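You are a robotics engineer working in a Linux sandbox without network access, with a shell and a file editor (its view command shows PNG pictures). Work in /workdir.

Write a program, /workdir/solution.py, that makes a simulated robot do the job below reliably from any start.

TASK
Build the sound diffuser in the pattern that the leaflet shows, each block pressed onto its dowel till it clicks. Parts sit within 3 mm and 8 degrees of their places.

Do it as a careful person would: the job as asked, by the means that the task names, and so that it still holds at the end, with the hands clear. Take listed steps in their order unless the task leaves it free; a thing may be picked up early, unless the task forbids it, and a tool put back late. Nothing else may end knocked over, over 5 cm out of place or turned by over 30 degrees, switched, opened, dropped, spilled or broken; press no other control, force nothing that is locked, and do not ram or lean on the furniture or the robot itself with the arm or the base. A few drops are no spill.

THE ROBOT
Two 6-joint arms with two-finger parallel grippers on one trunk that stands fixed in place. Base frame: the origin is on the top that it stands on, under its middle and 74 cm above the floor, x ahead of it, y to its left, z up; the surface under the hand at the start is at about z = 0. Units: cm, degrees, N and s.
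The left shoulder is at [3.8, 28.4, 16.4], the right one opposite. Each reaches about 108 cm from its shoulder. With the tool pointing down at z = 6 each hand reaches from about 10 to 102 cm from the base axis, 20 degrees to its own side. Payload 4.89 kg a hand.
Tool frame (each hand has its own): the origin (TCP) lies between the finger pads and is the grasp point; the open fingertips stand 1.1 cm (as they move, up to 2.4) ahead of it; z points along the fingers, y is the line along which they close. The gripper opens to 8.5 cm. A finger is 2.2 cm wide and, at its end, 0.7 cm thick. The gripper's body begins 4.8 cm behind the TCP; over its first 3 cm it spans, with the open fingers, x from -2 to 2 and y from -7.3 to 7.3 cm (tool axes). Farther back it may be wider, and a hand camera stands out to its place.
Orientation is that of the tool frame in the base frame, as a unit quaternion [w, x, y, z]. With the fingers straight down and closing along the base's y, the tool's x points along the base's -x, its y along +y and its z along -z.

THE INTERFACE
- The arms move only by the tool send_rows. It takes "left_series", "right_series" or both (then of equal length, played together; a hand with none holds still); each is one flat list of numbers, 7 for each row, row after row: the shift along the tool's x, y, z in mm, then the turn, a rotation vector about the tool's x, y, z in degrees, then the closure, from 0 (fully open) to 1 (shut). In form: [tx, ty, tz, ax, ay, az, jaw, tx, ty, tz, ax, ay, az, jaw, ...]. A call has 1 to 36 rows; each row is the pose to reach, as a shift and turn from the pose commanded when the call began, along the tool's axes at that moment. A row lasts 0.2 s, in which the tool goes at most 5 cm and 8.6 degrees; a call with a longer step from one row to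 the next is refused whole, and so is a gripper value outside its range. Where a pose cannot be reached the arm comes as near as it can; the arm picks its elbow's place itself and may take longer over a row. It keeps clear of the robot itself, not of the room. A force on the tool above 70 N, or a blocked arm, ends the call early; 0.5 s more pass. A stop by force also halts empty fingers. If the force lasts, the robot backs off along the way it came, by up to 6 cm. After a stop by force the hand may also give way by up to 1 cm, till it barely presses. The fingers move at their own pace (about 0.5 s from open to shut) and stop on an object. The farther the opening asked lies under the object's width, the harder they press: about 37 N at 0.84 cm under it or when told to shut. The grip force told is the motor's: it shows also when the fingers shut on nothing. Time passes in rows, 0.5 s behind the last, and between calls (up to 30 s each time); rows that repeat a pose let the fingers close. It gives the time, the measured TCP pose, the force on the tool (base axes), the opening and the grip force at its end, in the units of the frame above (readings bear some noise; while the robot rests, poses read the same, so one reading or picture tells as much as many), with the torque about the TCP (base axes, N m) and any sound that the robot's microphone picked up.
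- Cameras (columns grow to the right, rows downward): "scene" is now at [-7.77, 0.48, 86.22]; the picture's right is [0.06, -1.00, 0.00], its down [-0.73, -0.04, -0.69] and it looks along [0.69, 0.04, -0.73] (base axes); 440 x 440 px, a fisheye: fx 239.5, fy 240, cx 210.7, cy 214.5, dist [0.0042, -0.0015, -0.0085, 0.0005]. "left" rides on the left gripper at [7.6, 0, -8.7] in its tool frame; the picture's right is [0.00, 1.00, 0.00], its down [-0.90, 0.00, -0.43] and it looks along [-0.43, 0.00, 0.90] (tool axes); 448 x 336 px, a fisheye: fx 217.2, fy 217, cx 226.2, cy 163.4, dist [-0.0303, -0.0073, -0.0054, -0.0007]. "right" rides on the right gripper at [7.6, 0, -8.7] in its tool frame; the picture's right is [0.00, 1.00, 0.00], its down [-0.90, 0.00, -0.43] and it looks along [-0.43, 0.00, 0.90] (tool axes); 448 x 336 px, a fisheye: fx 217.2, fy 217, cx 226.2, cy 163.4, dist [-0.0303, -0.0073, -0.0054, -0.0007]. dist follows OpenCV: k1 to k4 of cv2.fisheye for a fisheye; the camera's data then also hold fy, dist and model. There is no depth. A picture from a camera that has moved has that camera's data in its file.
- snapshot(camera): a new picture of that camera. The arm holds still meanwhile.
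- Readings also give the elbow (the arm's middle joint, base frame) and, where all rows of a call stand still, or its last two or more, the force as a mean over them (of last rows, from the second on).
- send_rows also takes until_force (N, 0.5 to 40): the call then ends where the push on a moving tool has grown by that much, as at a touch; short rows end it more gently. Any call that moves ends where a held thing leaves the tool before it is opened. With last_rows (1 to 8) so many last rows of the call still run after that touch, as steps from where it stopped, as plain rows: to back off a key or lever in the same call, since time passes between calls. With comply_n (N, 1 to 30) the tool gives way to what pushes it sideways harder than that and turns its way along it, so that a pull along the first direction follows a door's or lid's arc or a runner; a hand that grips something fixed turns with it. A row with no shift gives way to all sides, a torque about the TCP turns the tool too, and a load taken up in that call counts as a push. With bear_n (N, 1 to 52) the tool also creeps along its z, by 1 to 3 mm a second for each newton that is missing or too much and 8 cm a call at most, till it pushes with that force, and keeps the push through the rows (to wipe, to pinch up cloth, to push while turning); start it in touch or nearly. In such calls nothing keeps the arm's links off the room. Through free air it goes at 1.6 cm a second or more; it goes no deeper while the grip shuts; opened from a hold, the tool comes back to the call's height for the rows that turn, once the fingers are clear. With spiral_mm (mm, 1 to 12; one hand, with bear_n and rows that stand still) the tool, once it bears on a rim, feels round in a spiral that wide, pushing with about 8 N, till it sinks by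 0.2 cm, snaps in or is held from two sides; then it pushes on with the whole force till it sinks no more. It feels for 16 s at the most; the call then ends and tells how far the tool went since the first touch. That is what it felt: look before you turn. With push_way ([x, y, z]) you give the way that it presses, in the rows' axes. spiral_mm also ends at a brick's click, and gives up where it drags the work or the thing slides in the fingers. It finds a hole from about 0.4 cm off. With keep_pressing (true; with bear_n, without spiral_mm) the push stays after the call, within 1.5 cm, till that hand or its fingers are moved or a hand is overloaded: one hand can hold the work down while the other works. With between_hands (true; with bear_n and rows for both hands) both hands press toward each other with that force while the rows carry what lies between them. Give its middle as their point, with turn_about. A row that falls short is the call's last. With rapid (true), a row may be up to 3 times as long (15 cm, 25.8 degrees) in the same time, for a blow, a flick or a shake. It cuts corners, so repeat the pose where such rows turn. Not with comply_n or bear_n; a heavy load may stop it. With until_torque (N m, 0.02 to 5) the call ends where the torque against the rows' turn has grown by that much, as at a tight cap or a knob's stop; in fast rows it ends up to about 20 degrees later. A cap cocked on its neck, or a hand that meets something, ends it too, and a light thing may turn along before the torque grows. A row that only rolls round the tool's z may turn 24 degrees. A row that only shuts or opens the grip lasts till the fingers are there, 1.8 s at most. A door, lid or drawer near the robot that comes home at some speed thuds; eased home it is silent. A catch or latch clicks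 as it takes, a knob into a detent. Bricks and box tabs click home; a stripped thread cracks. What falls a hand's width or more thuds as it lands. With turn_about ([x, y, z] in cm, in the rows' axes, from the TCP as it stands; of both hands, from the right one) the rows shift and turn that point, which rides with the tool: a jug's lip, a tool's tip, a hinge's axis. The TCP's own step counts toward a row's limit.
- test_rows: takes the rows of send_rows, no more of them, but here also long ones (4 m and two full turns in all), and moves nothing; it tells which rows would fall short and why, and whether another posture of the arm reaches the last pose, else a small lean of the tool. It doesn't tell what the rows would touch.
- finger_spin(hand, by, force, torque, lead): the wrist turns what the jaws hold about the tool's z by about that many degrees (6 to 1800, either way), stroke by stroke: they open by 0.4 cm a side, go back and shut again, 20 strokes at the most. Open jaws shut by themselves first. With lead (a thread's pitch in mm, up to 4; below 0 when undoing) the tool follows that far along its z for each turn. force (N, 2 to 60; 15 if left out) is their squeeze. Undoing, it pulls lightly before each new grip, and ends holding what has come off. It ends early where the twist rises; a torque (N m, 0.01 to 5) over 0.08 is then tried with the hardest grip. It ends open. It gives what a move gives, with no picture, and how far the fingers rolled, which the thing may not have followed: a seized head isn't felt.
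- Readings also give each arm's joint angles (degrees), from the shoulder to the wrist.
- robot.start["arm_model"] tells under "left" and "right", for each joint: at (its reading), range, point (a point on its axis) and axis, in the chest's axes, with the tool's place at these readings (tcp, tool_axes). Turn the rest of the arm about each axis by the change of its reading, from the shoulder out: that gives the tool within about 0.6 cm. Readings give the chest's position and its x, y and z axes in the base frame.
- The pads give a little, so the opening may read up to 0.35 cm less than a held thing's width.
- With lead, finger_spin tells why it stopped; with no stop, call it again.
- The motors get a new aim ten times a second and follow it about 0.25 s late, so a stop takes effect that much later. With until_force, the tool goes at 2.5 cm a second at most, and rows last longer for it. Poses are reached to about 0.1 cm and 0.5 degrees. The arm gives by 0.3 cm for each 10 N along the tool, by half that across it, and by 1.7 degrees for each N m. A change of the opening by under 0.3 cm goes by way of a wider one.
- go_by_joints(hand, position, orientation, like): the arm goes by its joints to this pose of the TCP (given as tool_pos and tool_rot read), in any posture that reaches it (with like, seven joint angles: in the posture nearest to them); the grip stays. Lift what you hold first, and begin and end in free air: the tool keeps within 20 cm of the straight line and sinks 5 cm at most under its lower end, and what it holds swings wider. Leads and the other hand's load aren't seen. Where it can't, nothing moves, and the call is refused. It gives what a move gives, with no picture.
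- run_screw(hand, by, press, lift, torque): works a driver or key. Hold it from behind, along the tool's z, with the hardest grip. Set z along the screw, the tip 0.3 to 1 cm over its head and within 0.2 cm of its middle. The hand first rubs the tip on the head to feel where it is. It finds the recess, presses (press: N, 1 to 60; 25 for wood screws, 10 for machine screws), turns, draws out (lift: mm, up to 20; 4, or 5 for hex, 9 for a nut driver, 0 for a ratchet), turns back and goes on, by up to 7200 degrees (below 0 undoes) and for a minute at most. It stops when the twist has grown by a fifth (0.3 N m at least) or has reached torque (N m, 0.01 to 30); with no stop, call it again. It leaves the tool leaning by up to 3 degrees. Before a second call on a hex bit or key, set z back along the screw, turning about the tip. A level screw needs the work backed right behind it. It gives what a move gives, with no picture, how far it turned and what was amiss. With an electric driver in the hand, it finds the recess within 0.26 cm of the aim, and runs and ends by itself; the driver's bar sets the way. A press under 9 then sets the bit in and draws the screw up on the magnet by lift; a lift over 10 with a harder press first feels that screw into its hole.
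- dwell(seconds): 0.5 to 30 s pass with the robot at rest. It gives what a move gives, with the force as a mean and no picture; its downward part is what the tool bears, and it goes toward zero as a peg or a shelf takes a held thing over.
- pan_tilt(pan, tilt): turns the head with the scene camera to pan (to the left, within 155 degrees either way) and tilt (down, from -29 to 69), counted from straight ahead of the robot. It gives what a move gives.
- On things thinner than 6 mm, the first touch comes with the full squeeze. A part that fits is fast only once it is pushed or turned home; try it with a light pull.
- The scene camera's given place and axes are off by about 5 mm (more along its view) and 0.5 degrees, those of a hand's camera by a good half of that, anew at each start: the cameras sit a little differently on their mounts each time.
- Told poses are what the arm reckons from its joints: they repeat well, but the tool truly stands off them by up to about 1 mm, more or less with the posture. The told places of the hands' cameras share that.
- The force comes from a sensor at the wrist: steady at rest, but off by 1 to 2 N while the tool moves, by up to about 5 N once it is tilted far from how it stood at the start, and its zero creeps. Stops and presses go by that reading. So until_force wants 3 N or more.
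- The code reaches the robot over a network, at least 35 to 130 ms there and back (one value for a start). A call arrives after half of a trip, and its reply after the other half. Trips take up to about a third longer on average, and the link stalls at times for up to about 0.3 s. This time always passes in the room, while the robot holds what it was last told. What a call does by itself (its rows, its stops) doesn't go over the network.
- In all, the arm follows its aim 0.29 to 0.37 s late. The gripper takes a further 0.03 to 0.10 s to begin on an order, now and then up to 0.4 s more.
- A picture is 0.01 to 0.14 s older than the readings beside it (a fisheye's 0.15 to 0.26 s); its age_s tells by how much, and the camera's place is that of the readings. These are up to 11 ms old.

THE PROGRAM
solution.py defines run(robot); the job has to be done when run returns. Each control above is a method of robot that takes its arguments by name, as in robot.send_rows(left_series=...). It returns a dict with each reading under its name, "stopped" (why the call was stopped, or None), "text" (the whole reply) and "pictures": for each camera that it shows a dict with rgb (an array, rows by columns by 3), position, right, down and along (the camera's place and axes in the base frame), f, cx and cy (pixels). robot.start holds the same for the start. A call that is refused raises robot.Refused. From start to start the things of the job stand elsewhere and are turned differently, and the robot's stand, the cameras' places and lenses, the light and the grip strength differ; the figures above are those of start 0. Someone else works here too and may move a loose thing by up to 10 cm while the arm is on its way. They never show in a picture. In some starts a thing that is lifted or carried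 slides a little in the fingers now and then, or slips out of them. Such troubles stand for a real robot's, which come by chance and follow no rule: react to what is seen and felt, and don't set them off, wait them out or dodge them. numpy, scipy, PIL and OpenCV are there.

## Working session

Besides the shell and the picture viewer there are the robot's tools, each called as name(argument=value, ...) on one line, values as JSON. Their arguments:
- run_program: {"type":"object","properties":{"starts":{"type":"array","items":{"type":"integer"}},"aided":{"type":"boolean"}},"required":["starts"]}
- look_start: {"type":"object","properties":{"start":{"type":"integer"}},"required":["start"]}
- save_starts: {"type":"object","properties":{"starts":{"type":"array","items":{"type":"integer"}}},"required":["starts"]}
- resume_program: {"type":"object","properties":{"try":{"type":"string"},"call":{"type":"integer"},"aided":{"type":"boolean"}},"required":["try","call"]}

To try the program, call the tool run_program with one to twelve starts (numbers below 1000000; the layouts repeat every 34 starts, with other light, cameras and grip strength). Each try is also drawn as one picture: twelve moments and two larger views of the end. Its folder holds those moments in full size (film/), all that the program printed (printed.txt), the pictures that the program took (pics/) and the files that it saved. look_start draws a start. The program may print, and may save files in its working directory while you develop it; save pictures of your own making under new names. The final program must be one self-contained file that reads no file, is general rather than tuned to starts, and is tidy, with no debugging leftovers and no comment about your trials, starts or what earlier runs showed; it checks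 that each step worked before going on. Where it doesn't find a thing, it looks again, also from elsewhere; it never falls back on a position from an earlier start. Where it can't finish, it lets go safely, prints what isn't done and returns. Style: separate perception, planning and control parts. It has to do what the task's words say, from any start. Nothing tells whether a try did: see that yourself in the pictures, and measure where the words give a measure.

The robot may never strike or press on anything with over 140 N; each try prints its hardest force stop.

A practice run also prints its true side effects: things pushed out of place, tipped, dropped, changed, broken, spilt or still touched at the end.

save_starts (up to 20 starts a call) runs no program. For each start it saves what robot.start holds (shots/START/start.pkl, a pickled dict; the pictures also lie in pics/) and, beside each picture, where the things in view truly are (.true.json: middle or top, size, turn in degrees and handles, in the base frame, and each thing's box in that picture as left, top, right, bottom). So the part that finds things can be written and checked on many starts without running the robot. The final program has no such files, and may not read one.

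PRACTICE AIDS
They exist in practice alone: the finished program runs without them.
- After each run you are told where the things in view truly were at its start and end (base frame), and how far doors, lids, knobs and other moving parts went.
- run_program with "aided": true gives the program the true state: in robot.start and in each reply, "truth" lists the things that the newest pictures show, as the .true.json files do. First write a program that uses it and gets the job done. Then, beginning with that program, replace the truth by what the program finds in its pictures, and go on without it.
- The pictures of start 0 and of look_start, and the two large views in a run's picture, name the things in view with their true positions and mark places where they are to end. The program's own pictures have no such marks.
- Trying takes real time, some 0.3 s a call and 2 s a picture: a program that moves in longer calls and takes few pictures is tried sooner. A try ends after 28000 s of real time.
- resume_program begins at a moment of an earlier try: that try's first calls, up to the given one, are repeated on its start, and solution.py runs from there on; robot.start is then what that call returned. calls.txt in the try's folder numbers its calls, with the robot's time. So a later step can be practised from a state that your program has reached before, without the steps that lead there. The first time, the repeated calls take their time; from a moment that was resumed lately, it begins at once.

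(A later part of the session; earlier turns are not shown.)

run_program(starts=[83,84,85,86,87,88,89,90,91,93,94,95])

```text
start 83: the program ran to its end; ended at 802 s after 388 calls; force stops 0; side effects: none; picture: runs/029_start83/film.png
truly, at the start (base frame, cm): diffuser frame middle [31.4, -0.7, 1.6], turned -111.0 degrees; diffuser block middle [20.8, 19.9, 2.1], turned 15.0 degrees; diffuser block middle [50.4, -6.7, 1.5], turned 179.0 degrees; diffuser block middle [31.5, 36.9, 2.6], turned -151.0 degrees; diffuser block middle [25.9, -32.7, 3.9], turned -48.0 degrees; diffuser block middle [62.0, 30.5, 2.3], turned -99.0 degrees; diffuser block middle [32.5, -41.4, 5.1], turned 40.0 degrees; diffuser block middle [40.8, 35.2, 5.1], turned -150.0 degrees; diffuser block middle [36.1, -33.4, 3.9], turned 157.0 degrees; diffuser block middle [30.2, 23.7, 3.9], turned 77.0 degrees; diffuser block middle [57.6, -28.8, 5.3], turned -66.0 degrees; diffuser block middle [14.8, 29.9, 2.3], turned 96.0 degrees; diffuser block middle [48.4, -22.7, 6.4], turned 137.0 degrees; diffuser leaflet middle [67.1, -1.2, 13.3], turned -90.0 degrees; block board middle [38.1, -30.6, 0.6], turned -91.0 degrees; block board middle [38.5, 32.5, 0.6], turned -90.0 degrees
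truly, at the end (base frame, cm): diffuser frame middle [31.3, -0.7, 1.6], turned -111.0 degrees; diffuser block middle [33.4, -4.0, 3.5], turned -21.0 degrees; diffuser block middle [30.6, 2.0, 3.5], turned -110.0 degrees; diffuser block middle [27.9, 8.1, 3.5], turned -111.0 degrees; diffuser block middle [36.7, 4.8, 4.8], turned 69.0 degrees; diffuser block middle [29.0, -2.4, 6.0], turned -110.0 degrees; diffuser block middle [31.7, -8.4, 6.0], turned -21.0 degrees; diffuser block middle [26.2, 3.7, 6.0], turned -111.0 degrees; diffuser block middle [24.6, -0.7, 4.8], turned -110.0 degrees; diffuser block middle [27.3, -6.8, 4.8], turned -20.0 degrees; diffuser block middle [32.3, 6.4, 7.3], turned -21.0 degrees; diffuser block middle [22.9, -5.1, 7.3], turned -111.0 degrees; diffuser block middle [35.0, 0.4, 7.3], turned 159.0 degrees
truly, parts that move: film viewer take-up reel turns from 0 (shut) to 360 (open) degrees: 0 at the start, 0 to 0 on the way, 0 at the end

start 84: the program ran to its end; ended at 780 s after 394 calls; force stops 0; side effects: none; picture: runs/029_start84/film.png
truly, at the start (base frame, cm): diffuser frame middle [37.6, -6.6, 1.6], turned -91.0 degrees; diffuser block middle [27.6, 17.3, 2.6], turned -166.0 degrees; diffuser block middle [33.7, -29.6, 2.6], turned 95.0 degrees; diffuser block middle [19.3, 18.2, 1.5], turned 115.0 degrees; diffuser block middle [36.6, -43.2, 3.9], turned -56.0 degrees; diffuser block middle [44.2, 23.1, 5.1], turned -34.0 degrees; diffuser block middle [22.1, -17.0, 4.0], turned -20.0 degrees; diffuser block middle [46.3, 42.6, 2.3], turned -80.0 degrees; diffuser block middle [50.5, -49.3, 3.9], turned -151.0 degrees; diffuser block middle [20.3, 27.1, 3.3], turned 70.0 degrees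; diffuser block middle [33.2, -19.6, 4.0], turned -91.0 degrees; diffuser block middle [34.3, 9.4, 6.4], turned -180.0 degrees; diffuser block middle [63.3, -31.2, 2.3], turned 13.0 degrees; diffuser leaflet middle [65.2, -6.4, 13.3], turned -89.0 degrees; block board middle [38.5, -38.5, 0.6], turned -90.0 degrees; block board middle [38.5, 22.5, 0.6], turned -90.0 degrees
truly, at the end (base frame, cm): diffuser frame middle [37.4, -6.7, 1.6], turned -92.0 degrees; diffuser block middle [31.4, 0.6, 3.5], turned -2.0 degrees; diffuser block middle [40.5, -9.1, 3.5], turned 88.0 degrees; diffuser block middle [35.9, -4.3, 3.5], turned 88.0 degrees; diffuser block middle [31.1, -8.8, 4.8], turned 88.0 degrees; diffuser block middle [31.2, -4.1, 6.0], turned -2.0 degrees; diffuser block middle [40.3, -13.8, 6.0], turned -2.0 degrees; diffuser block middle [35.8, -9.0, 6.0], turned -2.0 degrees; diffuser block middle [40.8, 0.2, 4.8], turned 178.0 degrees; diffuser block middle [35.6, -13.7, 4.8], turned 178.0 degrees; diffuser block middle [40.6, -4.4, 7.3], turned -92.0 degrees; diffuser block middle [36.1, 0.4, 7.3], turned -92.0 degrees; diffuser block middle [30.9, -13.5, 7.3], turned -2.0 degrees
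truly, parts that move: film viewer take-up reel turns from 0 (shut) to 360 (open) degrees: 0 at the start, 0 to 0 on the way, 0 at the end

start 85: the program ran to its end; ended at 785 s after 383 calls; force stops 0; side effects: none; picture: runs/029_start85/film.png
truly, at the start (base frame, cm): diffuser frame middle [33.4, 2.7, 1.6], turned -103.0 degrees; diffuser block middle [23.3, 21.2, 2.6], turned -122.0 degrees; diffuser block middle [34.8, -33.0, 2.6], turned 91.0 degrees; diffuser block middle [50.3, 45.5, 2.6], turned 121.0 degrees; diffuser block middle [27.4, -39.7, 3.9], turned -161.0 degrees; diffuser block middle [25.0, 41.6, 5.1], turned 139.0 degrees; diffuser block middle [31.2, -15.7, 5.1], turned 72.0 degrees; diffuser block middle [19.5, 32.2, 4.4], turned 25.0 degrees; diffuser block middle [23.6, -14.8, 3.9], turned 175.0 degrees; diffuser block middle [51.9, 37.2, 3.9], turned -109.0 degrees; diffuser block middle [49.4, -11.2, 5.3], turned -164.0 degrees; diffuser block middle [29.7, 53.5, 2.3], turned -156.0 degrees; diffuser block middle [38.3, -14.9, 6.4], turned 169.0 degrees; diffuser leaflet middle [66.7, 7.8, 13.3], turned -91.0 degrees; block board middle [38.5, 32.5, 0.6], turned -90.0 degrees; block board middle [38.5, -28.5, 0.6], turned -90.0 degrees
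truly, at the end (base frame, cm): diffuser frame middle [33.4, 2.6, 1.6], turned -103.0 degrees; diffuser block middle [32.4, 5.3, 3.5], turned -103.0 degrees; diffuser block middle [28.8, 10.9, 3.5], turned 167.0 degrees; diffuser block middle [35.9, -0.4, 3.5], turned 168.0 degrees; diffuser block middle [26.8, 1.7, 4.8], turned -13.0 degrees; diffuser block middle [31.4, 0.7, 6.0], turned 78.0 degrees; diffuser block middle [34.9, -4.9, 6.0], turned 77.0 degrees; diffuser block middle [27.8, 6.3, 6.0], turned -13.0 degrees; diffuser block middle [30.3, -3.9, 4.8], turned 78.0 degrees; diffuser block middle [38.0, 8.8, 4.8], turned -103.0 degrees; diffuser block middle [37.0, 4.2, 7.3], turned 167.0 degrees; diffuser block middle [25.7, -2.9, 7.3], turned -103.0 degrees; diffuser block middle [33.4, 9.8, 7.3], turned 168.0 degrees
truly, parts that move: film viewer take-up reel turns from 0 (shut) to 360 (open) degrees: 0 at the start, 0 to 0 on the way, 0 at the end

start 86: the program ran to its end; ended at 757 s after 369 calls; force stops 0; side effects: none; picture: runs/029_start86/film.png
truly, at the start (base frame, cm): diffuser frame middle [31.1, 5.3, 1.6], turned 87.0 degrees; diffuser block middle [30.6, 40.0, 2.6], turned -170.0 degrees; diffuser block middle [50.7, -14.9, 2.6], turned -174.0 degrees; diffuser block middle [19.7, 27.5, 1.5], turned 54.0 degrees; diffuser block middle [42.5, -29.3, 3.9], turned 98.0 degrees; diffuser block middle [42.3, 24.7, 5.1], turned 39.0 degrees; diffuser block middle [45.7, -2.9, 4.0], turned 112.0 degrees; diffuser block middle [46.4, 55.6, 2.3], turned -33.0 degrees; diffuser block middle [20.9, -23.0, 3.4], turned 9.0 degrees; diffuser block middle [49.1, 14.3, 2.8], turned -173.0 degrees; diffuser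 block middle [15.2, -31.3, 2.3], turned 170.0 degrees; diffuser block middle [23.0, 45.3, 6.4], turned 143.0 degrees; diffuser block middle [57.1, -22.8, 5.3], turned 0.0 degrees; block board middle [38.5, -23.5, 0.6], turned -90.0 degrees; block board middle [38.2, 36.9, 0.6], turned -89.0 degrees; diffuser leaflet middle [65.8, 7.6, 13.3], turned -89.0 degrees
truly, at the end (base frame, cm): diffuser frame middle [31.2, 5.2, 1.6], turned 87.0 degrees; diffuser block middle [37.2, -2.1, 3.5], turned 177.0 degrees; diffuser block middle [28.2, 7.7, 3.5], turned -93.0 degrees; diffuser block middle [32.7, 2.8, 3.5], turned 87.0 degrees; diffuser block middle [33.1, 12.2, 4.8], turned 177.0 degrees; diffuser block middle [37.4, 2.6, 6.0], turned -3.0 degrees; diffuser block middle [28.4, 12.4, 6.0], turned -3.0 degrees; diffuser block middle [32.9, 7.5, 6.0], turned -3.0 degrees; diffuser block middle [27.8, -1.7, 4.8], turned -3.0 degrees; diffuser block middle [37.6, 7.3, 4.8], turned 178.0 degrees; diffuser block middle [28.0, 3.0, 7.3], turned 177.0 degrees; diffuser block middle [37.8, 12.0, 7.3], turned 87.0 degrees; diffuser block middle [32.5, -1.9, 7.3], turned -92.0 degrees; film viewer take-up reel middle [31.2, -67.9, 26.0], turned to 0.0 degrees (shut 0.0, open 360.0)
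truly, parts that move: film viewer take-up reel turns from 0 (shut) to 360 (open) degrees: 0 at the start, 0 to 0 on the way, 0 at the end

start 87: the program ran to its end; ended at 703 s after 347 calls; force stops 0; side effects: none; picture: runs/029_start87/film.png
truly, at the start (base frame, cm): diffuser frame middle [28.9, -4.2, 1.6], turned 25.0 degrees; diffuser block middle [19.3, 14.5, 1.5], turned -158.0 degrees; diffuser block middle [23.0, -24.0, 2.6], turned -118.0 degrees; diffuser block middle [56.5, 31.9, 2.1], turned -56.0 degrees; diffuser block middle [32.5, -42.0, 3.9], turned 91.0 degrees; diffuser block middle [39.3, 14.0, 5.1], turned -143.0 degrees; diffuser block middle [28.1, -33.0, 5.1], turned -53.0 degrees; diffuser block middle [49.0, 19.4, 5.1], turned 36.0 degrees; diffuser block middle [39.7, -51.1, 3.3], turned -76.0 degrees; diffuser block middle [37.8, 41.4, 3.9], turned -149.0 degrees; diffuser block middle [45.5, -31.6, 6.4], turned -10.0 degrees; diffuser block middle [29.8, 48.0, 2.3], turned -12.0 degrees; diffuser block middle [43.4, -40.5, 6.4], turned 35.0 degrees; block board middle [37.1, -34.6, 0.6], turned -90.0 degrees; diffuser leaflet middle [66.8, -7.5, 13.3], turned -88.0 degrees; block board middle [38.5, 27.5, 0.6], turned -90.0 degrees
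truly, at the end (base frame, cm): diffuser frame middle [28.7, -4.5, 1.6], turned 25.0 degrees; diffuser block middle [24.9, -13.1, 3.5], turned 115.0 degrees; diffuser block middle [27.2, -6.9, 3.5], turned -155.0 degrees; diffuser block middle [29.5, -0.6, 3.5], turned -65.0 degrees; diffuser block middle [33.5, -9.1, 4.8], turned 115.0 degrees; diffuser block middle [31.5, -4.9, 6.0], turned 115.0 degrees; diffuser block middle [29.2, -11.1, 6.0], turned 25.0 degrees; diffuser block middle [33.7, 1.4, 6.0], turned 115.0 degrees; diffuser block middle [35.7, -2.9, 4.8], turned 25.0 degrees; diffuser block middle [20.9, -4.6, 4.8], turned 115.0 degrees; diffuser block middle [37.7, -7.1, 7.4], turned 25.0 degrees; diffuser block middle [22.9, -8.9, 7.3], turned 115.0 degrees; diffuser block middle [25.2, -2.6, 7.3], turned -155.0 degrees
truly, parts that move: film viewer take-up reel turns from 0 (shut) to 360 (open) degrees: 0 at the start, 0 to 0 on the way, 0 at the end

start 88: the program ran to its end; ended at 945 s after 474 calls; force stops 0; side effects: none; picture: runs/029_start88/film.png
truly, at the start (base frame, cm): diffuser frame middle [34.8, -15.9, 1.6], turned -85.0 degrees; diffuser block middle [25.8, 28.4, 2.6], turned -100.0 degrees; diffuser block middle [17.7, -8.4, 1.5], turned -161.0 degrees; diffuser block middle [40.1, 20.4, 2.6], turned -50.0 degrees; diffuser block middle [53.2, -50.3, 2.8], turned 127.0 degrees; diffuser block middle [25.2, 1.2, 4.6], turned 141.0 degrees; diffuser block middle [15.2, -31.1, 4.0], turned -84.0 degrees; diffuser block middle [36.5, 34.6, 4.5], turned -154.0 degrees; diffuser block middle [27.8, -59.9, 3.3], turned -174.0 degrees; diffuser block middle [36.4, 2.4, 3.6], turned -25.0 degrees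; diffuser block middle [36.5, -38.6, 6.4], turned 74.0 degrees; diffuser block middle [9.8, 8.3, 2.3], turned 54.0 degrees; diffuser block middle [40.8, -64.5, 2.3], turned -164.0 degrees; diffuser leaflet middle [61.5, -7.5, 13.3], turned -91.0 degrees; block board middle [33.5, -43.5, 0.6], turned -90.0 degrees; block board middle [33.5, 17.5, 0.6], turned -90.0 degrees
truly, at the end (base frame, cm): diffuser frame middle [34.7, -16.0, 1.6], turned -85.0 degrees; diffuser block middle [27.8, -9.5, 3.5], turned -175.0 degrees; diffuser block middle [32.9, -13.8, 3.5], turned -175.0 degrees; diffuser block middle [38.0, -18.0, 3.5], turned -85.0 degrees; diffuser block middle [33.8, -23.1, 4.8], turned 5.0 degrees; diffuser block middle [33.3, -18.4, 6.0], turned 95.0 degrees; diffuser block middle [38.4, -22.7, 6.0], turned -84.0 degrees; diffuser block middle [28.3, -14.2, 6.0], turned 95.0 degrees; diffuser block middle [28.7, -18.9, 4.8], turned -175.0 degrees; diffuser block middle [37.2, -8.7, 4.8], turned 5.0 degrees; diffuser block middle [32.5, -9.1, 7.3], turned -175.0 degrees; diffuser block middle [37.6, -13.4, 7.3], turned 95.0 degrees; diffuser block middle [29.1, -23.5, 7.3], turned 95.0 degrees
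truly, parts that move: gear table second top drawer slides from 0 (shut) to 400 (open) mm: 0 at the start, 0 to 0 on the way, 0 at the end; film viewer take-up reel turns from 0 (shut) to 360 (open) degrees: 0 at the start, 0 to 0 on the way, 0 at the end

start 89: the program ran to its end; ended at 753 s after 373 calls; force stops 0; side effects: none; picture: runs/029_start89/film.png
truly, at the start (base frame, cm): diffuser frame middle [35.9, 1.6, 1.6], turned -170.0 degrees; diffuser block middle [30.7, 45.8, 2.6], turned -51.0 degrees; diffuser block middle [28.2, -29.8, 2.6], turned 91.0 degrees; diffuser block middle [19.1, 15.5, 1.5], turned 91.0 degrees; diffuser block middle [38.5, -44.9, 3.4], turned 45.0 degrees; diffuser block middle [45.5, 21.8, 5.1], turned 160.0 degrees; diffuser block middle [41.7, -18.0, 5.1], turned -76.0 degrees; diffuser block middle [20.1, 41.2, 4.0], turned 160.0 degrees; diffuser block middle [56.2, -39.4, 3.4], turned 166.0 degrees; diffuser block middle [30.3, 14.4, 2.3], turned -176.0 degrees; diffuser block middle [46.3, -26.6, 6.4], turned -56.0 degrees; diffuser block middle [48.4, 31.2, 6.4], turned 27.0 degrees; diffuser block middle [15.3, -29.1, 2.3], turned -173.0 degrees; diffuser leaflet middle [65.4, -1.8, 13.3], turned -90.0 degrees; block board middle [38.5, 32.5, 0.6], turned -90.0 degrees; block board middle [38.5, -28.5, 0.6], turned -90.0 degrees
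truly, at the end (base frame, cm): diffuser frame middle [35.6, 1.5, 1.6], turned -170.0 degrees; diffuser block middle [41.5, 9.0, 3.5], turned -79.0 degrees; diffuser block middle [33.9, -1.9, 3.5], turned 100.0 degrees; diffuser block middle [37.7, 3.5, 3.5], turned 10.0 degrees; diffuser block middle [43.1, -0.3, 4.8], turned 10.0 degrees; diffuser block middle [36.8, 8.1, 6.0], turned 100.0 degrees; diffuser block middle [29.2, -2.8, 6.0], turned -80.0 degrees; diffuser block middle [33.0, 2.7, 6.0], turned 100.0 degrees; diffuser block middle [28.4, 1.9, 4.8], turned -80.0 degrees; diffuser block middle [32.2, 7.3, 4.8], turned -80.0 degrees; diffuser block middle [42.3, 4.3, 7.3], turned -80.0 degrees; diffuser block middle [38.5, -1.1, 7.3], turned -80.0 degrees; diffuser block middle [27.6, 6.5, 7.3], turned 10.0 degrees
truly, parts that move: film viewer take-up reel turns from 0 (shut) to 360 (open) degrees: 0 at the start, 0 to 0 on the way, 0 at the end

start 90: the program ran to its end; ended at 774 s after 384 calls; force stops 0; side effects: none; picture: runs/029_start90/film.png
truly, at the start (base frame, cm): diffuser frame middle [26.6, -2.5, 1.6], turned -1.0 degrees; diffuser block middle [28.4, 12.9, 2.6], turned 62.0 degrees; diffuser block middle [23.9, -32.3, 2.6], turned -149.0 degrees; diffuser block middle [22.8, 23.5, 2.6], turned -14.0 degrees; diffuser block middle [24.2, -47.9, 3.9], turned 73.0 degrees; diffuser block middle [37.0, 24.4, 5.1], turned 107.0 degrees; diffuser block middle [45.4, -20.9, 4.0], turned -82.0 degrees; diffuser block middle [36.4, 13.7, 5.1], turned 42.0 degrees; diffuser block middle [38.1, -39.9, 3.9], turned 17.0 degrees; diffuser block middle [56.7, 31.6, 2.3], turned 69.0 degrees; diffuser block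 middle [47.2, -37.7, 6.4], turned 0.0 degrees; diffuser block middle [50.2, -10.9, 5.3], turned -58.0 degrees; diffuser block middle [40.9, -60.4, 2.3], turned 154.0 degrees; diffuser leaflet middle [66.1, -2.4, 13.3], turned -89.0 degrees; block board middle [37.1, -37.2, 0.6], turned -93.0 degrees; block board middle [36.4, 25.6, 0.6], turned -88.0 degrees
truly, at the end (base frame, cm): diffuser frame middle [26.6, -2.6, 1.6], turned -1.0 degrees; diffuser block middle [29.0, 0.5, 3.5], turned 90.0 degrees; diffuser block middle [24.2, -4.1, 3.5], turned 179.0 degrees; diffuser block middle [19.4, -8.8, 3.5], turned -91.0 degrees; diffuser block middle [33.6, -4.3, 4.8], turned 89.0 degrees; diffuser block middle [24.1, -8.8, 6.0], turned -1.0 degrees; diffuser block middle [33.7, 0.4, 6.0], turned -1.0 degrees; diffuser block middle [28.9, -4.2, 6.0], turned -1.0 degrees; diffuser block middle [19.6, 0.6, 4.8], turned 179.0 degrees; diffuser block middle [28.8, -8.9, 4.8], turned 179.0 degrees; diffuser block middle [33.5, -9.0, 7.3], turned -1.0 degrees; diffuser block middle [24.3, 0.6, 7.3], turned 0.0 degrees; diffuser block middle [19.5, -4.1, 7.3], turned 179.0 degrees
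truly, parts that move: film viewer take-up reel turns from 0 (shut) to 360 (open) degrees: 0 at the start, 0 to 0 on the way, 0 at the end

start 91: the program ran to its end; ended at 696 s after 344 calls; force stops 0; side effects: none; picture: runs/029_start91/film.png
truly, at the start (base frame, cm): diffuser frame middle [37.0, -13.0, 1.6], turned -90.0 degrees; diffuser block middle [23.6, 20.5, 2.6], turned -119.0 degrees; diffuser block middle [50.7, -12.9, 1.5], turned -88.0 degrees; diffuser block middle [33.1, 32.4, 2.4], turned 27.0 degrees; diffuser block middle [38.8, -57.9, 3.9], turned -165.0 degrees; diffuser block middle [39.3, 17.3, 5.1], turned -123.0 degrees; diffuser block middle [22.9, -13.8, 4.0], turned 178.0 degrees; diffuser block middle [47.5, 9.4, 5.1], turned -163.0 degrees; diffuser block middle [34.5, -45.7, 3.9], turned -38.0 degrees; diffuser block middle [41.1, 30.9, 3.9], turned 102.0 degrees; diffuser block middle [26.3, -50.2, 6.4], turned 118.0 degrees; diffuser block middle [63.9, 21.7, 2.3], turned -103.0 degrees; diffuser block middle [25.3, -37.5, 6.4], turned 165.0 degrees; diffuser leaflet middle [66.9, -9.1, 13.3], turned -91.0 degrees; block board middle [38.5, 17.5, 0.6], turned -90.0 degrees; block board middle [35.6, -44.7, 0.6], turned -93.0 degrees
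truly, at the end (base frame, cm): diffuser frame middle [36.9, -13.1, 1.6], turned -90.0 degrees; diffuser block middle [30.6, -6.1, 3.5], turned -90.0 degrees; diffuser block middle [40.0, -15.4, 3.5], turned -90.0 degrees; diffuser block middle [35.3, -10.8, 3.5], turned 0.0 degrees; diffuser block middle [35.3, -20.2, 4.8], turned 180.0 degrees; diffuser block middle [30.6, -10.8, 6.0], turned -90.0 degrees; diffuser block middle [35.3, -15.5, 6.0], turned -180.0 degrees; diffuser block middle [40.0, -20.1, 6.0], turned -180.0 degrees; diffuser block middle [30.6, -15.5, 4.8], turned 90.0 degrees; diffuser block middle [40.0, -6.0, 4.8], turned 90.0 degrees; diffuser block middle [40.0, -10.7, 7.3], turned -90.0 degrees; diffuser block middle [35.3, -6.1, 7.3], turned 0.0 degrees; diffuser block middle [30.6, -20.2, 7.3], turned -90.0 degrees
truly, parts that move: film viewer take-up reel turns from 0 (shut) to 360 (open) degrees: 0 at the start, 0 to 0 on the way, 0 at the end

start 93: the program ran to its end; ended at 855 s after 404 calls; force stops 0; side effects: none; picture: runs/029_start93/film.png
truly, at the start (base frame, cm): diffuser frame middle [34.2, 1.6, 1.6], turned 169.0 degrees; diffuser block middle [55.3, 28.4, 2.2], turned -57.0 degrees; diffuser block middle [19.3, -36.0, 1.5], turned 2.0 degrees; diffuser block middle [26.1, 18.3, 2.6], turned 34.0 degrees; diffuser block middle [57.0, -44.2, 3.3], turned -145.0 degrees; diffuser block middle [41.2, 26.7, 5.1], turned -115.0 degrees; diffuser block middle [50.6, -13.0, 2.3], turned -117.0 degrees; diffuser block middle [56.3, 41.1, 4.5], turned 46.0 degrees; diffuser block middle [43.4, -27.6, 3.9], turned -44.0 degrees; diffuser block middle [19.4, 29.5, 3.3], turned -130.0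 degrees; diffuser block middle [20.1, -17.5, 5.3], turned -139.0 degrees; diffuser block middle [46.2, 52.4, 2.3], turned -25.0 degrees; diffuser block middle [14.1, -26.5, 2.3], turned -33.0 degrees; diffuser leaflet middle [66.5, -12.2, 13.3], turned -87.0 degrees; block board middle [37.7, 30.0, 0.6], turned -89.0 degrees; block board middle [38.5, -33.5, 0.6], turned -90.0 degrees
truly, at the end (base frame, cm): diffuser frame middle [34.1, 1.6, 1.6], turned 169.0 degrees; diffuser block middle [42.2, 6.3, 3.5], turned -101.0 degrees; diffuser block middle [31.2, -1.0, 3.5], turned 168.0 degrees; diffuser block middle [36.7, 2.6, 3.5], turned -11.0 degrees; diffuser block middle [40.4, -2.9, 4.8], turned -102.0 degrees; diffuser block middle [37.6, 7.2, 6.0], turned 169.0 degrees; diffuser block middle [32.1, 3.6, 6.0], turned 168.0 degrees; diffuser block middle [26.5, -0.1, 6.0], turned -101.0 degrees; diffuser block middle [33.0, 8.2, 4.8], turned 79.0 degrees; diffuser block middle [27.5, 4.5, 4.8], turned -101.0 degrees; diffuser block middle [41.3, 1.7, 7.3], turned 78.0 degrees; diffuser block middle [35.8, -2.0, 7.3], turned -101.0 degrees; diffuser block middle [28.4, 9.1, 7.3], turned 168.0 degrees
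truly, parts that move: film viewer take-up reel turns from 0 (shut) to 360 (open) degrees: 0 at the start, 0 to 0 on the way, 0 at the end

start 94: the program ran to its end; ended at 815 s after 401 calls; force stops 0; side effects: none; picture: runs/029_start94/film.png
truly, at the start (base frame, cm): diffuser frame middle [34.8, 3.0, 1.6], turned 87.0 degrees; diffuser block middle [25.0, 50.2, 2.6], turned -138.0 degrees; diffuser block middle [26.0, -37.3, 2.6], turned -97.0 degrees; diffuser block middle [49.4, 16.7, 1.5], turned 109.0 degrees; diffuser block middle [37.7, -36.4, 3.9], turned -45.0 degrees; diffuser block middle [37.0, 51.1, 5.1], turned 90.0 degrees; diffuser block middle [35.5, -14.5, 5.1], turned 178.0 degrees; diffuser block middle [41.1, 56.3, 2.3], turned 130.0 degrees; diffuser block middle [17.8, -31.2, 2.3], turned -70.0 degrees; diffuser block middle [19.6, 37.0, 2.8], turned -60.0 degrees; diffuser block middle [19.0, -1.2, 5.3], turned 16.0 degrees; diffuser block middle [27.8, 19.6, 5.3], turned -88.0 degrees; diffuser block middle [37.3, -26.4, 6.4], turned -159.0 degrees; return box leaflet middle [41.9, 100.0, 13.3], turned -90.0 degrees; block board middle [38.5, -23.5, 0.6], turned -90.0 degrees; diffuser leaflet middle [66.4, 4.7, 13.3], turned -86.0 degrees
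truly, at the end (base frame, cm): diffuser frame middle [34.8, 3.1, 1.6], turned 87.0 degrees; diffuser block middle [36.2, 0.7, 3.5], turned 87.0 degrees; diffuser block middle [40.7, -4.3, 3.5], turned -93.0 degrees; diffuser block middle [31.8, 5.6, 3.5], turned 177.0 degrees; diffuser block middle [36.7, 10.1, 4.8], turned -3.0 degrees; diffuser block middle [32.0, 10.3, 6.0], turned -93.0 degrees; diffuser block middle [40.9, 0.4, 6.0], turned 177.0 degrees; diffuser block middle [36.5, 5.4, 6.0], turned -93.0 degrees; diffuser block middle [31.3, -3.8, 4.8], turned 177.0 degrees; diffuser block middle [41.1, 5.1, 4.8], turned -93.0 degrees; diffuser block middle [31.5, 0.9, 7.3], turned -3.0 degrees; diffuser block middle [41.4, 9.8, 7.3], turned -93.0 degrees; diffuser block middle [36.0, -4.0, 7.3], turned 87.0 degrees
truly, parts that move: film viewer take-up reel turns from 0 (shut) to 360 (open) degrees: 0 at the start, 0 to 0 on the way, 0 at the end; film viewer lamp switch turns from 0 (shut) to 40 (open) degrees: -0 at the start, -0 to -0 on the way, -0 at the end

start 95: the program ran to its end; ended at 1189 s after 584 calls; force stops 0; side effects: none; picture: runs/029_start95/film.png
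truly, at the start (base frame, cm): diffuser frame middle [28.4, -3.6, 1.6], turned 72.0 degrees; diffuser block middle [28.2, 42.9, 2.2], turned 175.0 degrees; diffuser block middle [45.9, -3.1, 1.5], turned -149.0 degrees; diffuser block middle [30.3, 17.3, 2.6], turned -175.0 degrees; diffuser block middle [55.7, -51.7, 2.3], turned -155.0 degrees; diffuser block middle [40.2, 38.0, 5.1], turned 152.0 degrees; diffuser block middle [34.2, -45.7, 5.1], turned -3.0 degrees; diffuser block middle [48.3, 20.3, 5.1], turned 129.0 degrees; diffuser block middle [50.1, -16.1, 2.8], turned -96.0 degrees; diffuser block middle [52.5, 36.5, 3.9], turned 174.0 degrees; diffuser block middle [43.2, -25.8, 6.4], turned 29.0 degrees; diffuser block middle [13.8, 30.6, 2.3], turned -68.0 degrees; diffuser block middle [23.6, -42.3, 6.4], turned 85.0 degrees; diffuser leaflet middle [66.8, -9.9, 13.3], turned -90.0 degrees; block board middle [38.5, 27.5, 0.6], turned -90.0 degrees; film viewer take-up reel middle [31.2, -77.9, 26.0], turned to 0.0 degrees (shut 0.0, open 360.0)
truly, at the end (base frame, cm): diffuser frame middle [28.1, -3.6, 1.6], turned 72.0 degrees; diffuser block middle [28.9, -6.3, 3.5], turned 72.0 degrees; diffuser block middle [32.0, -12.2, 3.5], turned 162.0 degrees; diffuser block middle [25.9, -0.4, 3.5], turned 72.0 degrees; diffuser block middle [23.0, -9.3, 4.8], turned 162.0 degrees; diffuser block middle [30.3, -1.8, 6.0], turned 73.0 degrees; diffuser block middle [33.4, -7.7, 6.0], turned -17.0 degrees; diffuser block middle [27.3, 4.1, 6.0], turned 73.0 degrees; diffuser block middle [34.8, -3.2, 4.8], turned 162.0 degrees; diffuser block middle [31.8, 2.7, 4.8], turned 163.0 degrees; diffuser block middle [24.5, -4.9, 7.3], turned 73.0 degrees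; diffuser block middle [36.2, 1.3, 7.3], turned 162.0 degrees; diffuser block middle [27.5, -10.7, 7.3], turned 163.0 degrees
truly, parts that move: film viewer take-up reel turns from 0 (shut) to 360 (open) degrees: 0 at the start, 0 to 0 on the way, 0 at the end; gear table second top drawer slides from 0 (shut) to 400 (open) mm: 0 at the start, 0 to 0 on the way, 0 at the end; film viewer lamp switch turns from 0 (shut) to 40 (open) degrees: -0 at the start, -0 to -0 on the way, -0 at the end
```

```bash
cd /workdir; ./sm 029 170 14
```

```text
== 029_start83
[224 p37] LOSE cream[31.56 36.88 2.6] t0 s0.77
[224 p37] the cream block wasn't grasped
[802 p84] END placed 12 calls 306 real 854 cpu 45
== 029_start84
[780 p87] END placed 12 calls 309 real 799 cpu 45
== 029_start85
[380 p48] The blue block has slipped out of the left hand.
[525 p60] SHORT l [46.56 39.01 57.01] [47.05, 39.1, 56.84] [-15.1, -4.2, 0.0, 59.4, 54.7, 89.7, -0.4] t: 524.6
[655 p72] The black block has slipped out of the left hand.
[784 p85] END placed 12 calls 300 real 828 cpu 45
== 029_start86
[651 p73] SHORT l [35.19 -20.41 7.14] [34.74, -20.4, 6.79] [43.0, 51.7, 0.0, 59.1, 68.8, 58.6, 30.3] t: 651.2
[757 p82] END placed 12 calls 289 real 818 cpu 41
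== 029_start87
[211 p37] LOSE cream[19.26 14.47 1.5] t0 s0.76
[211 p37] the cream block wasn't grasped
[702 p79] END placed 12 calls 270 real 720 cpu 42
== 029_start88
[336 p50] The blue block has slipped out of the right hand.
[444 p60] The blue block has slipped out of the left hand.
[813 p92] The black block has slipped out of the right hand.
[945 p106] END placed 12 calls 370 real 917 cpu 57
== 029_start89
[279 p44] LOSE orange[37.64 -45.91 3.7] t114 s0.99
[279 p44] the orange block isn't where it was
[753 p85] END placed 12 calls 290 real 809 cpu 43
== 029_start90
[353 p48] The orange block has slipped out of the left hand.
[774 p89] END placed 12 calls 297 real 790 cpu 45
== 029_start91
[408 p52] The blue block has slipped out of the right hand.
[696 p77] END placed 12 calls 269 real 701 cpu 40
== 029_start93
[302 p43] LOSE orange[19.31 29.5 3.19] t12 s0.97
[302 p43] the orange block wasn't grasped
[855 p88] END placed 12 calls 318 real 835 cpu 46
== 029_start94
[597 p70] The blue block has slipped out of the left hand.
[815 p89] END placed 12 calls 314 real 811 cpu 46
== 029_start95
[298 p48] The orange block has slipped out of the right hand.
[701 p94] LOSE orange[46.02 -53.47 2.75] t0 s0.97
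[701 p94] the orange block isn't where it was
[731 p98] The orange block has slipped out of the right hand.
[807 p106] The blue block has slipped out of the left hand.
[1057 p127] The black block has slipped out of the right hand.
[1189 p140] END placed 12 calls 446 real 1134 cpu 71
```

```bash
cd /workdir; ./lg 029_start95 | grep -vE "held|ERR|frame \(|hole|snap" | sed -n '22,110p' | cut -c1-170
```

```text
[168 p38] look_at [45.98 -3.17 1.5] 26 2 of 2
[168 p38] pick ('left', 'cream[30.31 17.4 2.6] t0 s0.97', 7.4, 'tilt', 0, 'pitch', 0) 0.9s
[174 p39] tracked cream[30.29 17.38 2.6] t0 s0.97 True 3
[174 p39] pick ('left', 'cream[30.29 17.38 2.6] t0 s0.97', 7.4, 'tilt', 0, 'pitch', 0) 0.7s
[204 p41] PLACED (0, 2) cream 1
[204 p41] pick ('left', 'cream[28.19 42.91 2.24] t20 s0.97', 7.4, 'tilt', 23, 'pitch', 15) 0.6s
[212 p42] tracked cream[28.18 42.92 2.23] t20 s0.97 True 3
[212 p42] pick ('left', 'cream[28.18 42.92 2.23] t20 s0.97', 7.4, 'tilt', 23, 'pitch', 15) 0.6s
[244 p44] PLACED (1, 1) cream 2
[244 p44] pick ('left', 'cream[45.92 -3.03 1.5] t0 s0.93', 7.4, 'tilt', 0, 'pitch', 0) 0.6s
[247 p45] tracked cream[45.92 -3. 1.5] t0 s0.93 True 3
[247 p45] pick ('left', 'cream[45.92 -3. 1.5] t0 s0.93', 7.4, 'tilt', 0, 'pitch', 0) 0.6s
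[276 p47] PLACED (2, 0) cream 3
[276 p47] pick ('right', 'orange[50.12 -16.17 2.75] t0 s0.99', 7.4, 'tilt', 0, 'pitch', 0) 0.5s
[286 p48] tracked orange[50.05 -16.16 2.75] t0 s0.99 True 8
[286 p48] pick ('right', 'orange[50.05 -16.16 2.75] t0 s0.99', 7.4, 'tilt', 0, 'pitch', 0) 0.3s
[298 p48] PRINT The orange block has slipped out of the right hand.
[312 p51] look_at [50.01 -16.18 3.] 36 3 of 3
[312 p51] add [50.01 -16.18 3.] {}
[312 p51] pick ('left', 'orange[52.48 36.43 3.85] t0 s0.95', 7.4, 'tilt', 0, 'pitch', 0) 0.3s
[322 p52] tracked orange[52.5 36.53 3.85] t0 s0.95 True 8
[322 p52] pick ('left', 'orange[52.5 36.53 3.85] t0 s0.95', 7.4, 'tilt', 0, 'pitch', 0) 0.3s
[351 p54] PLACED (1, 3) orange 4
[351 p54] pick ('right', 'orange[55.7 -51.76 2.25] t90 s0.89', 7.4, 'tilt', 32, 'pitch', 58) 0.1s
[359 p55] look_at [54.27 -48.74 2.25] 19 1 of 1
[359 p55] tracked orange[55.73 -51.75 2.25] t90 s0.89 True 8
[359 p55] pick ('right', 'orange[54.87 -14.81 3.14] t60 s0.92', 7.4, 'tilt', 15, 'pitch', 45) 0.2s
[366 p56] look_at [57.75 -14.63 4.84] 19 1 of 1
[366 p56] tracked orange[54.86 -14.81 3.14] t60 s0.92 True 4
[366 p56] pick ('right', 'orange[54.86 -14.81 3.14] t60 s0.92', 7.4, 'tilt', 15, 'pitch', 45) 0.1s
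[373 p57] tracked orange[54.86 -14.8 3.17] t60 s0.92 True 5
[373 p57] pick ('right', 'orange[54.86 -14.8 3.17] t60 s0.92', 7.4, 'tilt', 15, 'pitch', 45) 0.1s
[383 p58] set_down (([48.14, -12.92, 4.14]), 45) 0.2s
[388 p59] set_down (([48.17, -12.97, 4.12]), 45) 0.1s
[393 p59] send r 4 p [48.23, -12.9, 4.15] F [0.4, 1.1, -0.5] w 4.48 15 (right hand): F by a None
[399 p59] pick ('right', 'orange[48.57 -13.42 2.75] t0 s0.92', 7.4, 'tilt', 0, 'pitch', 0) 0.2s
[402 p60] tracked orange[48.59 -13.57 2.75] t0 s0.92 True 1
[402 p60] pick ('right', 'orange[48.59 -13.57 2.75] t0 s0.92', 7.4, 'tilt', 0, 'pitch', 0) 0.2s
[413 p60] PRINT The orange block has slipped out of the right hand.
[429 p63] look_at [48.57 -13.57 3.] 36 3 of 3
[429 p63] add [48.57 -13.57 3.] {'orange': -1}
[438 p65] look_at [41.3 -11.74 7.29] 26 2 of 2
[438 p65] look_at [40.36 -11.25 2.25] 26 0 of 2
[448 p67] look_at [55.73 -51.75 2.25] 26 2 of 2
[448 p67] pick ('right', 'orange[55.64 -51.74 2.25] t90 s1.01', 7.4, 'tilt', 32, 'pitch', 58) 0.2s
[458 p68] look_at [54.19 -48.72 2.25] 19 1 of 1
[458 p68] tracked orange[55.67 -51.72 2.25] t90 s1.01 True 3
[458 p68] pick ('right', 'orange[40.36 -11.25 2.25] t90 s0.85', 7.4, 'tilt', 15, 'pitch', 105) 0.5s
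[463 p69] look_at [38.42 -8.52 2.25] 19 1 of 1
[463 p69] tracked orange[40.4 -11.22 2.25] t90 s0.85 True 4
[463 p69] pick ('right', 'orange[40.4 -11.22 2.25] t90 s0.85', 7.4, 'tilt', 15, 'pitch', 105) 0.4s
[468 p70] tracked orange[40.44 -11.22 2.25] t90 s0.85 True 5
[468 p70] pick ('right', 'orange[40.44 -11.22 2.25] t90 s0.85', 7.4, 'tilt', 32, 'pitch', 58) 0.3s
[468 p70] pick ('right', 'orange[40.44 -11.22 2.25] t90 s0.85', 7.4, 'tilt', 32, 'pitch', 58) 0.3s
[476 p71] tracked orange[40.46 -11.25 2.25] t90 s0.85 True 6
[476 p71] pick ('right', 'orange[40.46 -11.25 2.25] t90 s0.85', 7.4, 'tilt', 32, 'pitch', 58) 0.3s
[488 p71] PRINT The orange block has slipped out of the right hand.
[503 p74] look_at [40.48 -11.22 3.] 36 3 of 3
[503 p74] add [40.48 -11.22 3.] {}
[503 p74] pick ('right', 'orange[42.81 -11.89 2.25] t90 s0.97', 7.4, 'tilt', 32, 'pitch', 58) 0.2s
[511 p75] look_at [40.33 -9.64 2.25] 19 1 of 1
[511 p75] tracked orange[42.85 -11.85 2.25] t90 s0.97 True 4
[511 p75] pick ('right', 'orange[42.85 -11.85 2.25] t90 s0.97', 7.4, 'tilt', 32, 'pitch', 58) 0.2s
[518 p76] tracked orange[42.84 -11.87 2.25] t90 s0.97 True 5
[518 p76] pick ('right', 'orange[42.84 -11.87 2.25] t90 s0.97', 7.4, 'tilt', 32, 'pitch', 58) 0.2s
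[529 p77] set_down (([34.17, 18.19, 4.9]), 58) 0.3s
[534 p78] set_down (([34.13, 18.28, 5.03]), 58) 0.3s
[539 p78] send r 4 p [34.11, 18.3, 5.0] F [-0.5, -0.2, 2.2] w 4.52 16 (right hand): F by a None
[545 p78] pick ('left', 'orange[33.48 19.02 3.85] t0 s0.97', 7.4, 'tilt', 0, 'pitch', 0) 0.5s
[555 p79] tracked orange[33.58 19.33 3.85] t0 s0.97 True 1
[555 p79] pick ('left', 'orange[33.58 19.33 3.85] t0 s0.97', 7.4, 'tilt', 0, 'pitch', 0) 0.4s
[586 p81] PLACED (2, 2) orange 5
[586 p81] pick ('right', 'orange[55.67 -51.72 2.25] t90 s1.01', 7.4, 'tilt', 0, 'pitch', 90) 0.4s
[594 p82] tracked orange[55.68 -51.72 2.25] t90 s1.01 True 4
[594 p82] pick ('right', 'orange[55.68 -51.72 2.25] t90 s1.01', 7.4, 'tilt', 0, 'pitch', 90) 0.3s
[605 p83] set_down (([58.5 , -48.49, 3.51]), 0) 0.3s
[609 p84] set_down (([58.54, -48.52, 3.5]), 0) 0.3s
[614 p84] send r 4 p [58.48, -48.5, 3.53] F [-0.1, 0.1, 1.0] w 4.48 15 (right hand): F by a None
[620 p84] pick ('right', 'orange[58.44 -48.48 2.25] t90 s1.01', 7.4, 'tilt', 45, 'pitch', 45) 0.2s
[623 p85] tracked orange[58.46 -48.53 2.25] t90 s1.01 True 1
[623 p85] pick ('right', 'orange[58.46 -48.53 2.25] t90 s1.01', 7.4, 'tilt', 45, 'pitch', 45) 0.2s
[634 p86] set_down (([58.49, -47.67, 4.06]), 45) 0.3s
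[640 p86] PRINT The orange block has slipped out of the right hand.
[659 p89] look_at [58.55 -48.51 3.] 36 3 of 3
[659 p89] add [58.55 -48.51 3.] {}
[659 p89] pick ('right', 'orange[40.77 -51.61 2.25] t90 s0.97', 7.4, 'tilt', 45, 'pitch', 45) 0.2s
[663 p90] look_at [42.7 -48.87 2.25] 19 1 of 1
[663 p90] tracked orange[40.8 -51.61 2.25] t90 s0.97 True 4
[663 p90] pick ('right', 'orange[40.8 -51.61 2.25] t90 s0.97', 7.4, 'tilt', 45, 'pitch', 45) 0.2s
```

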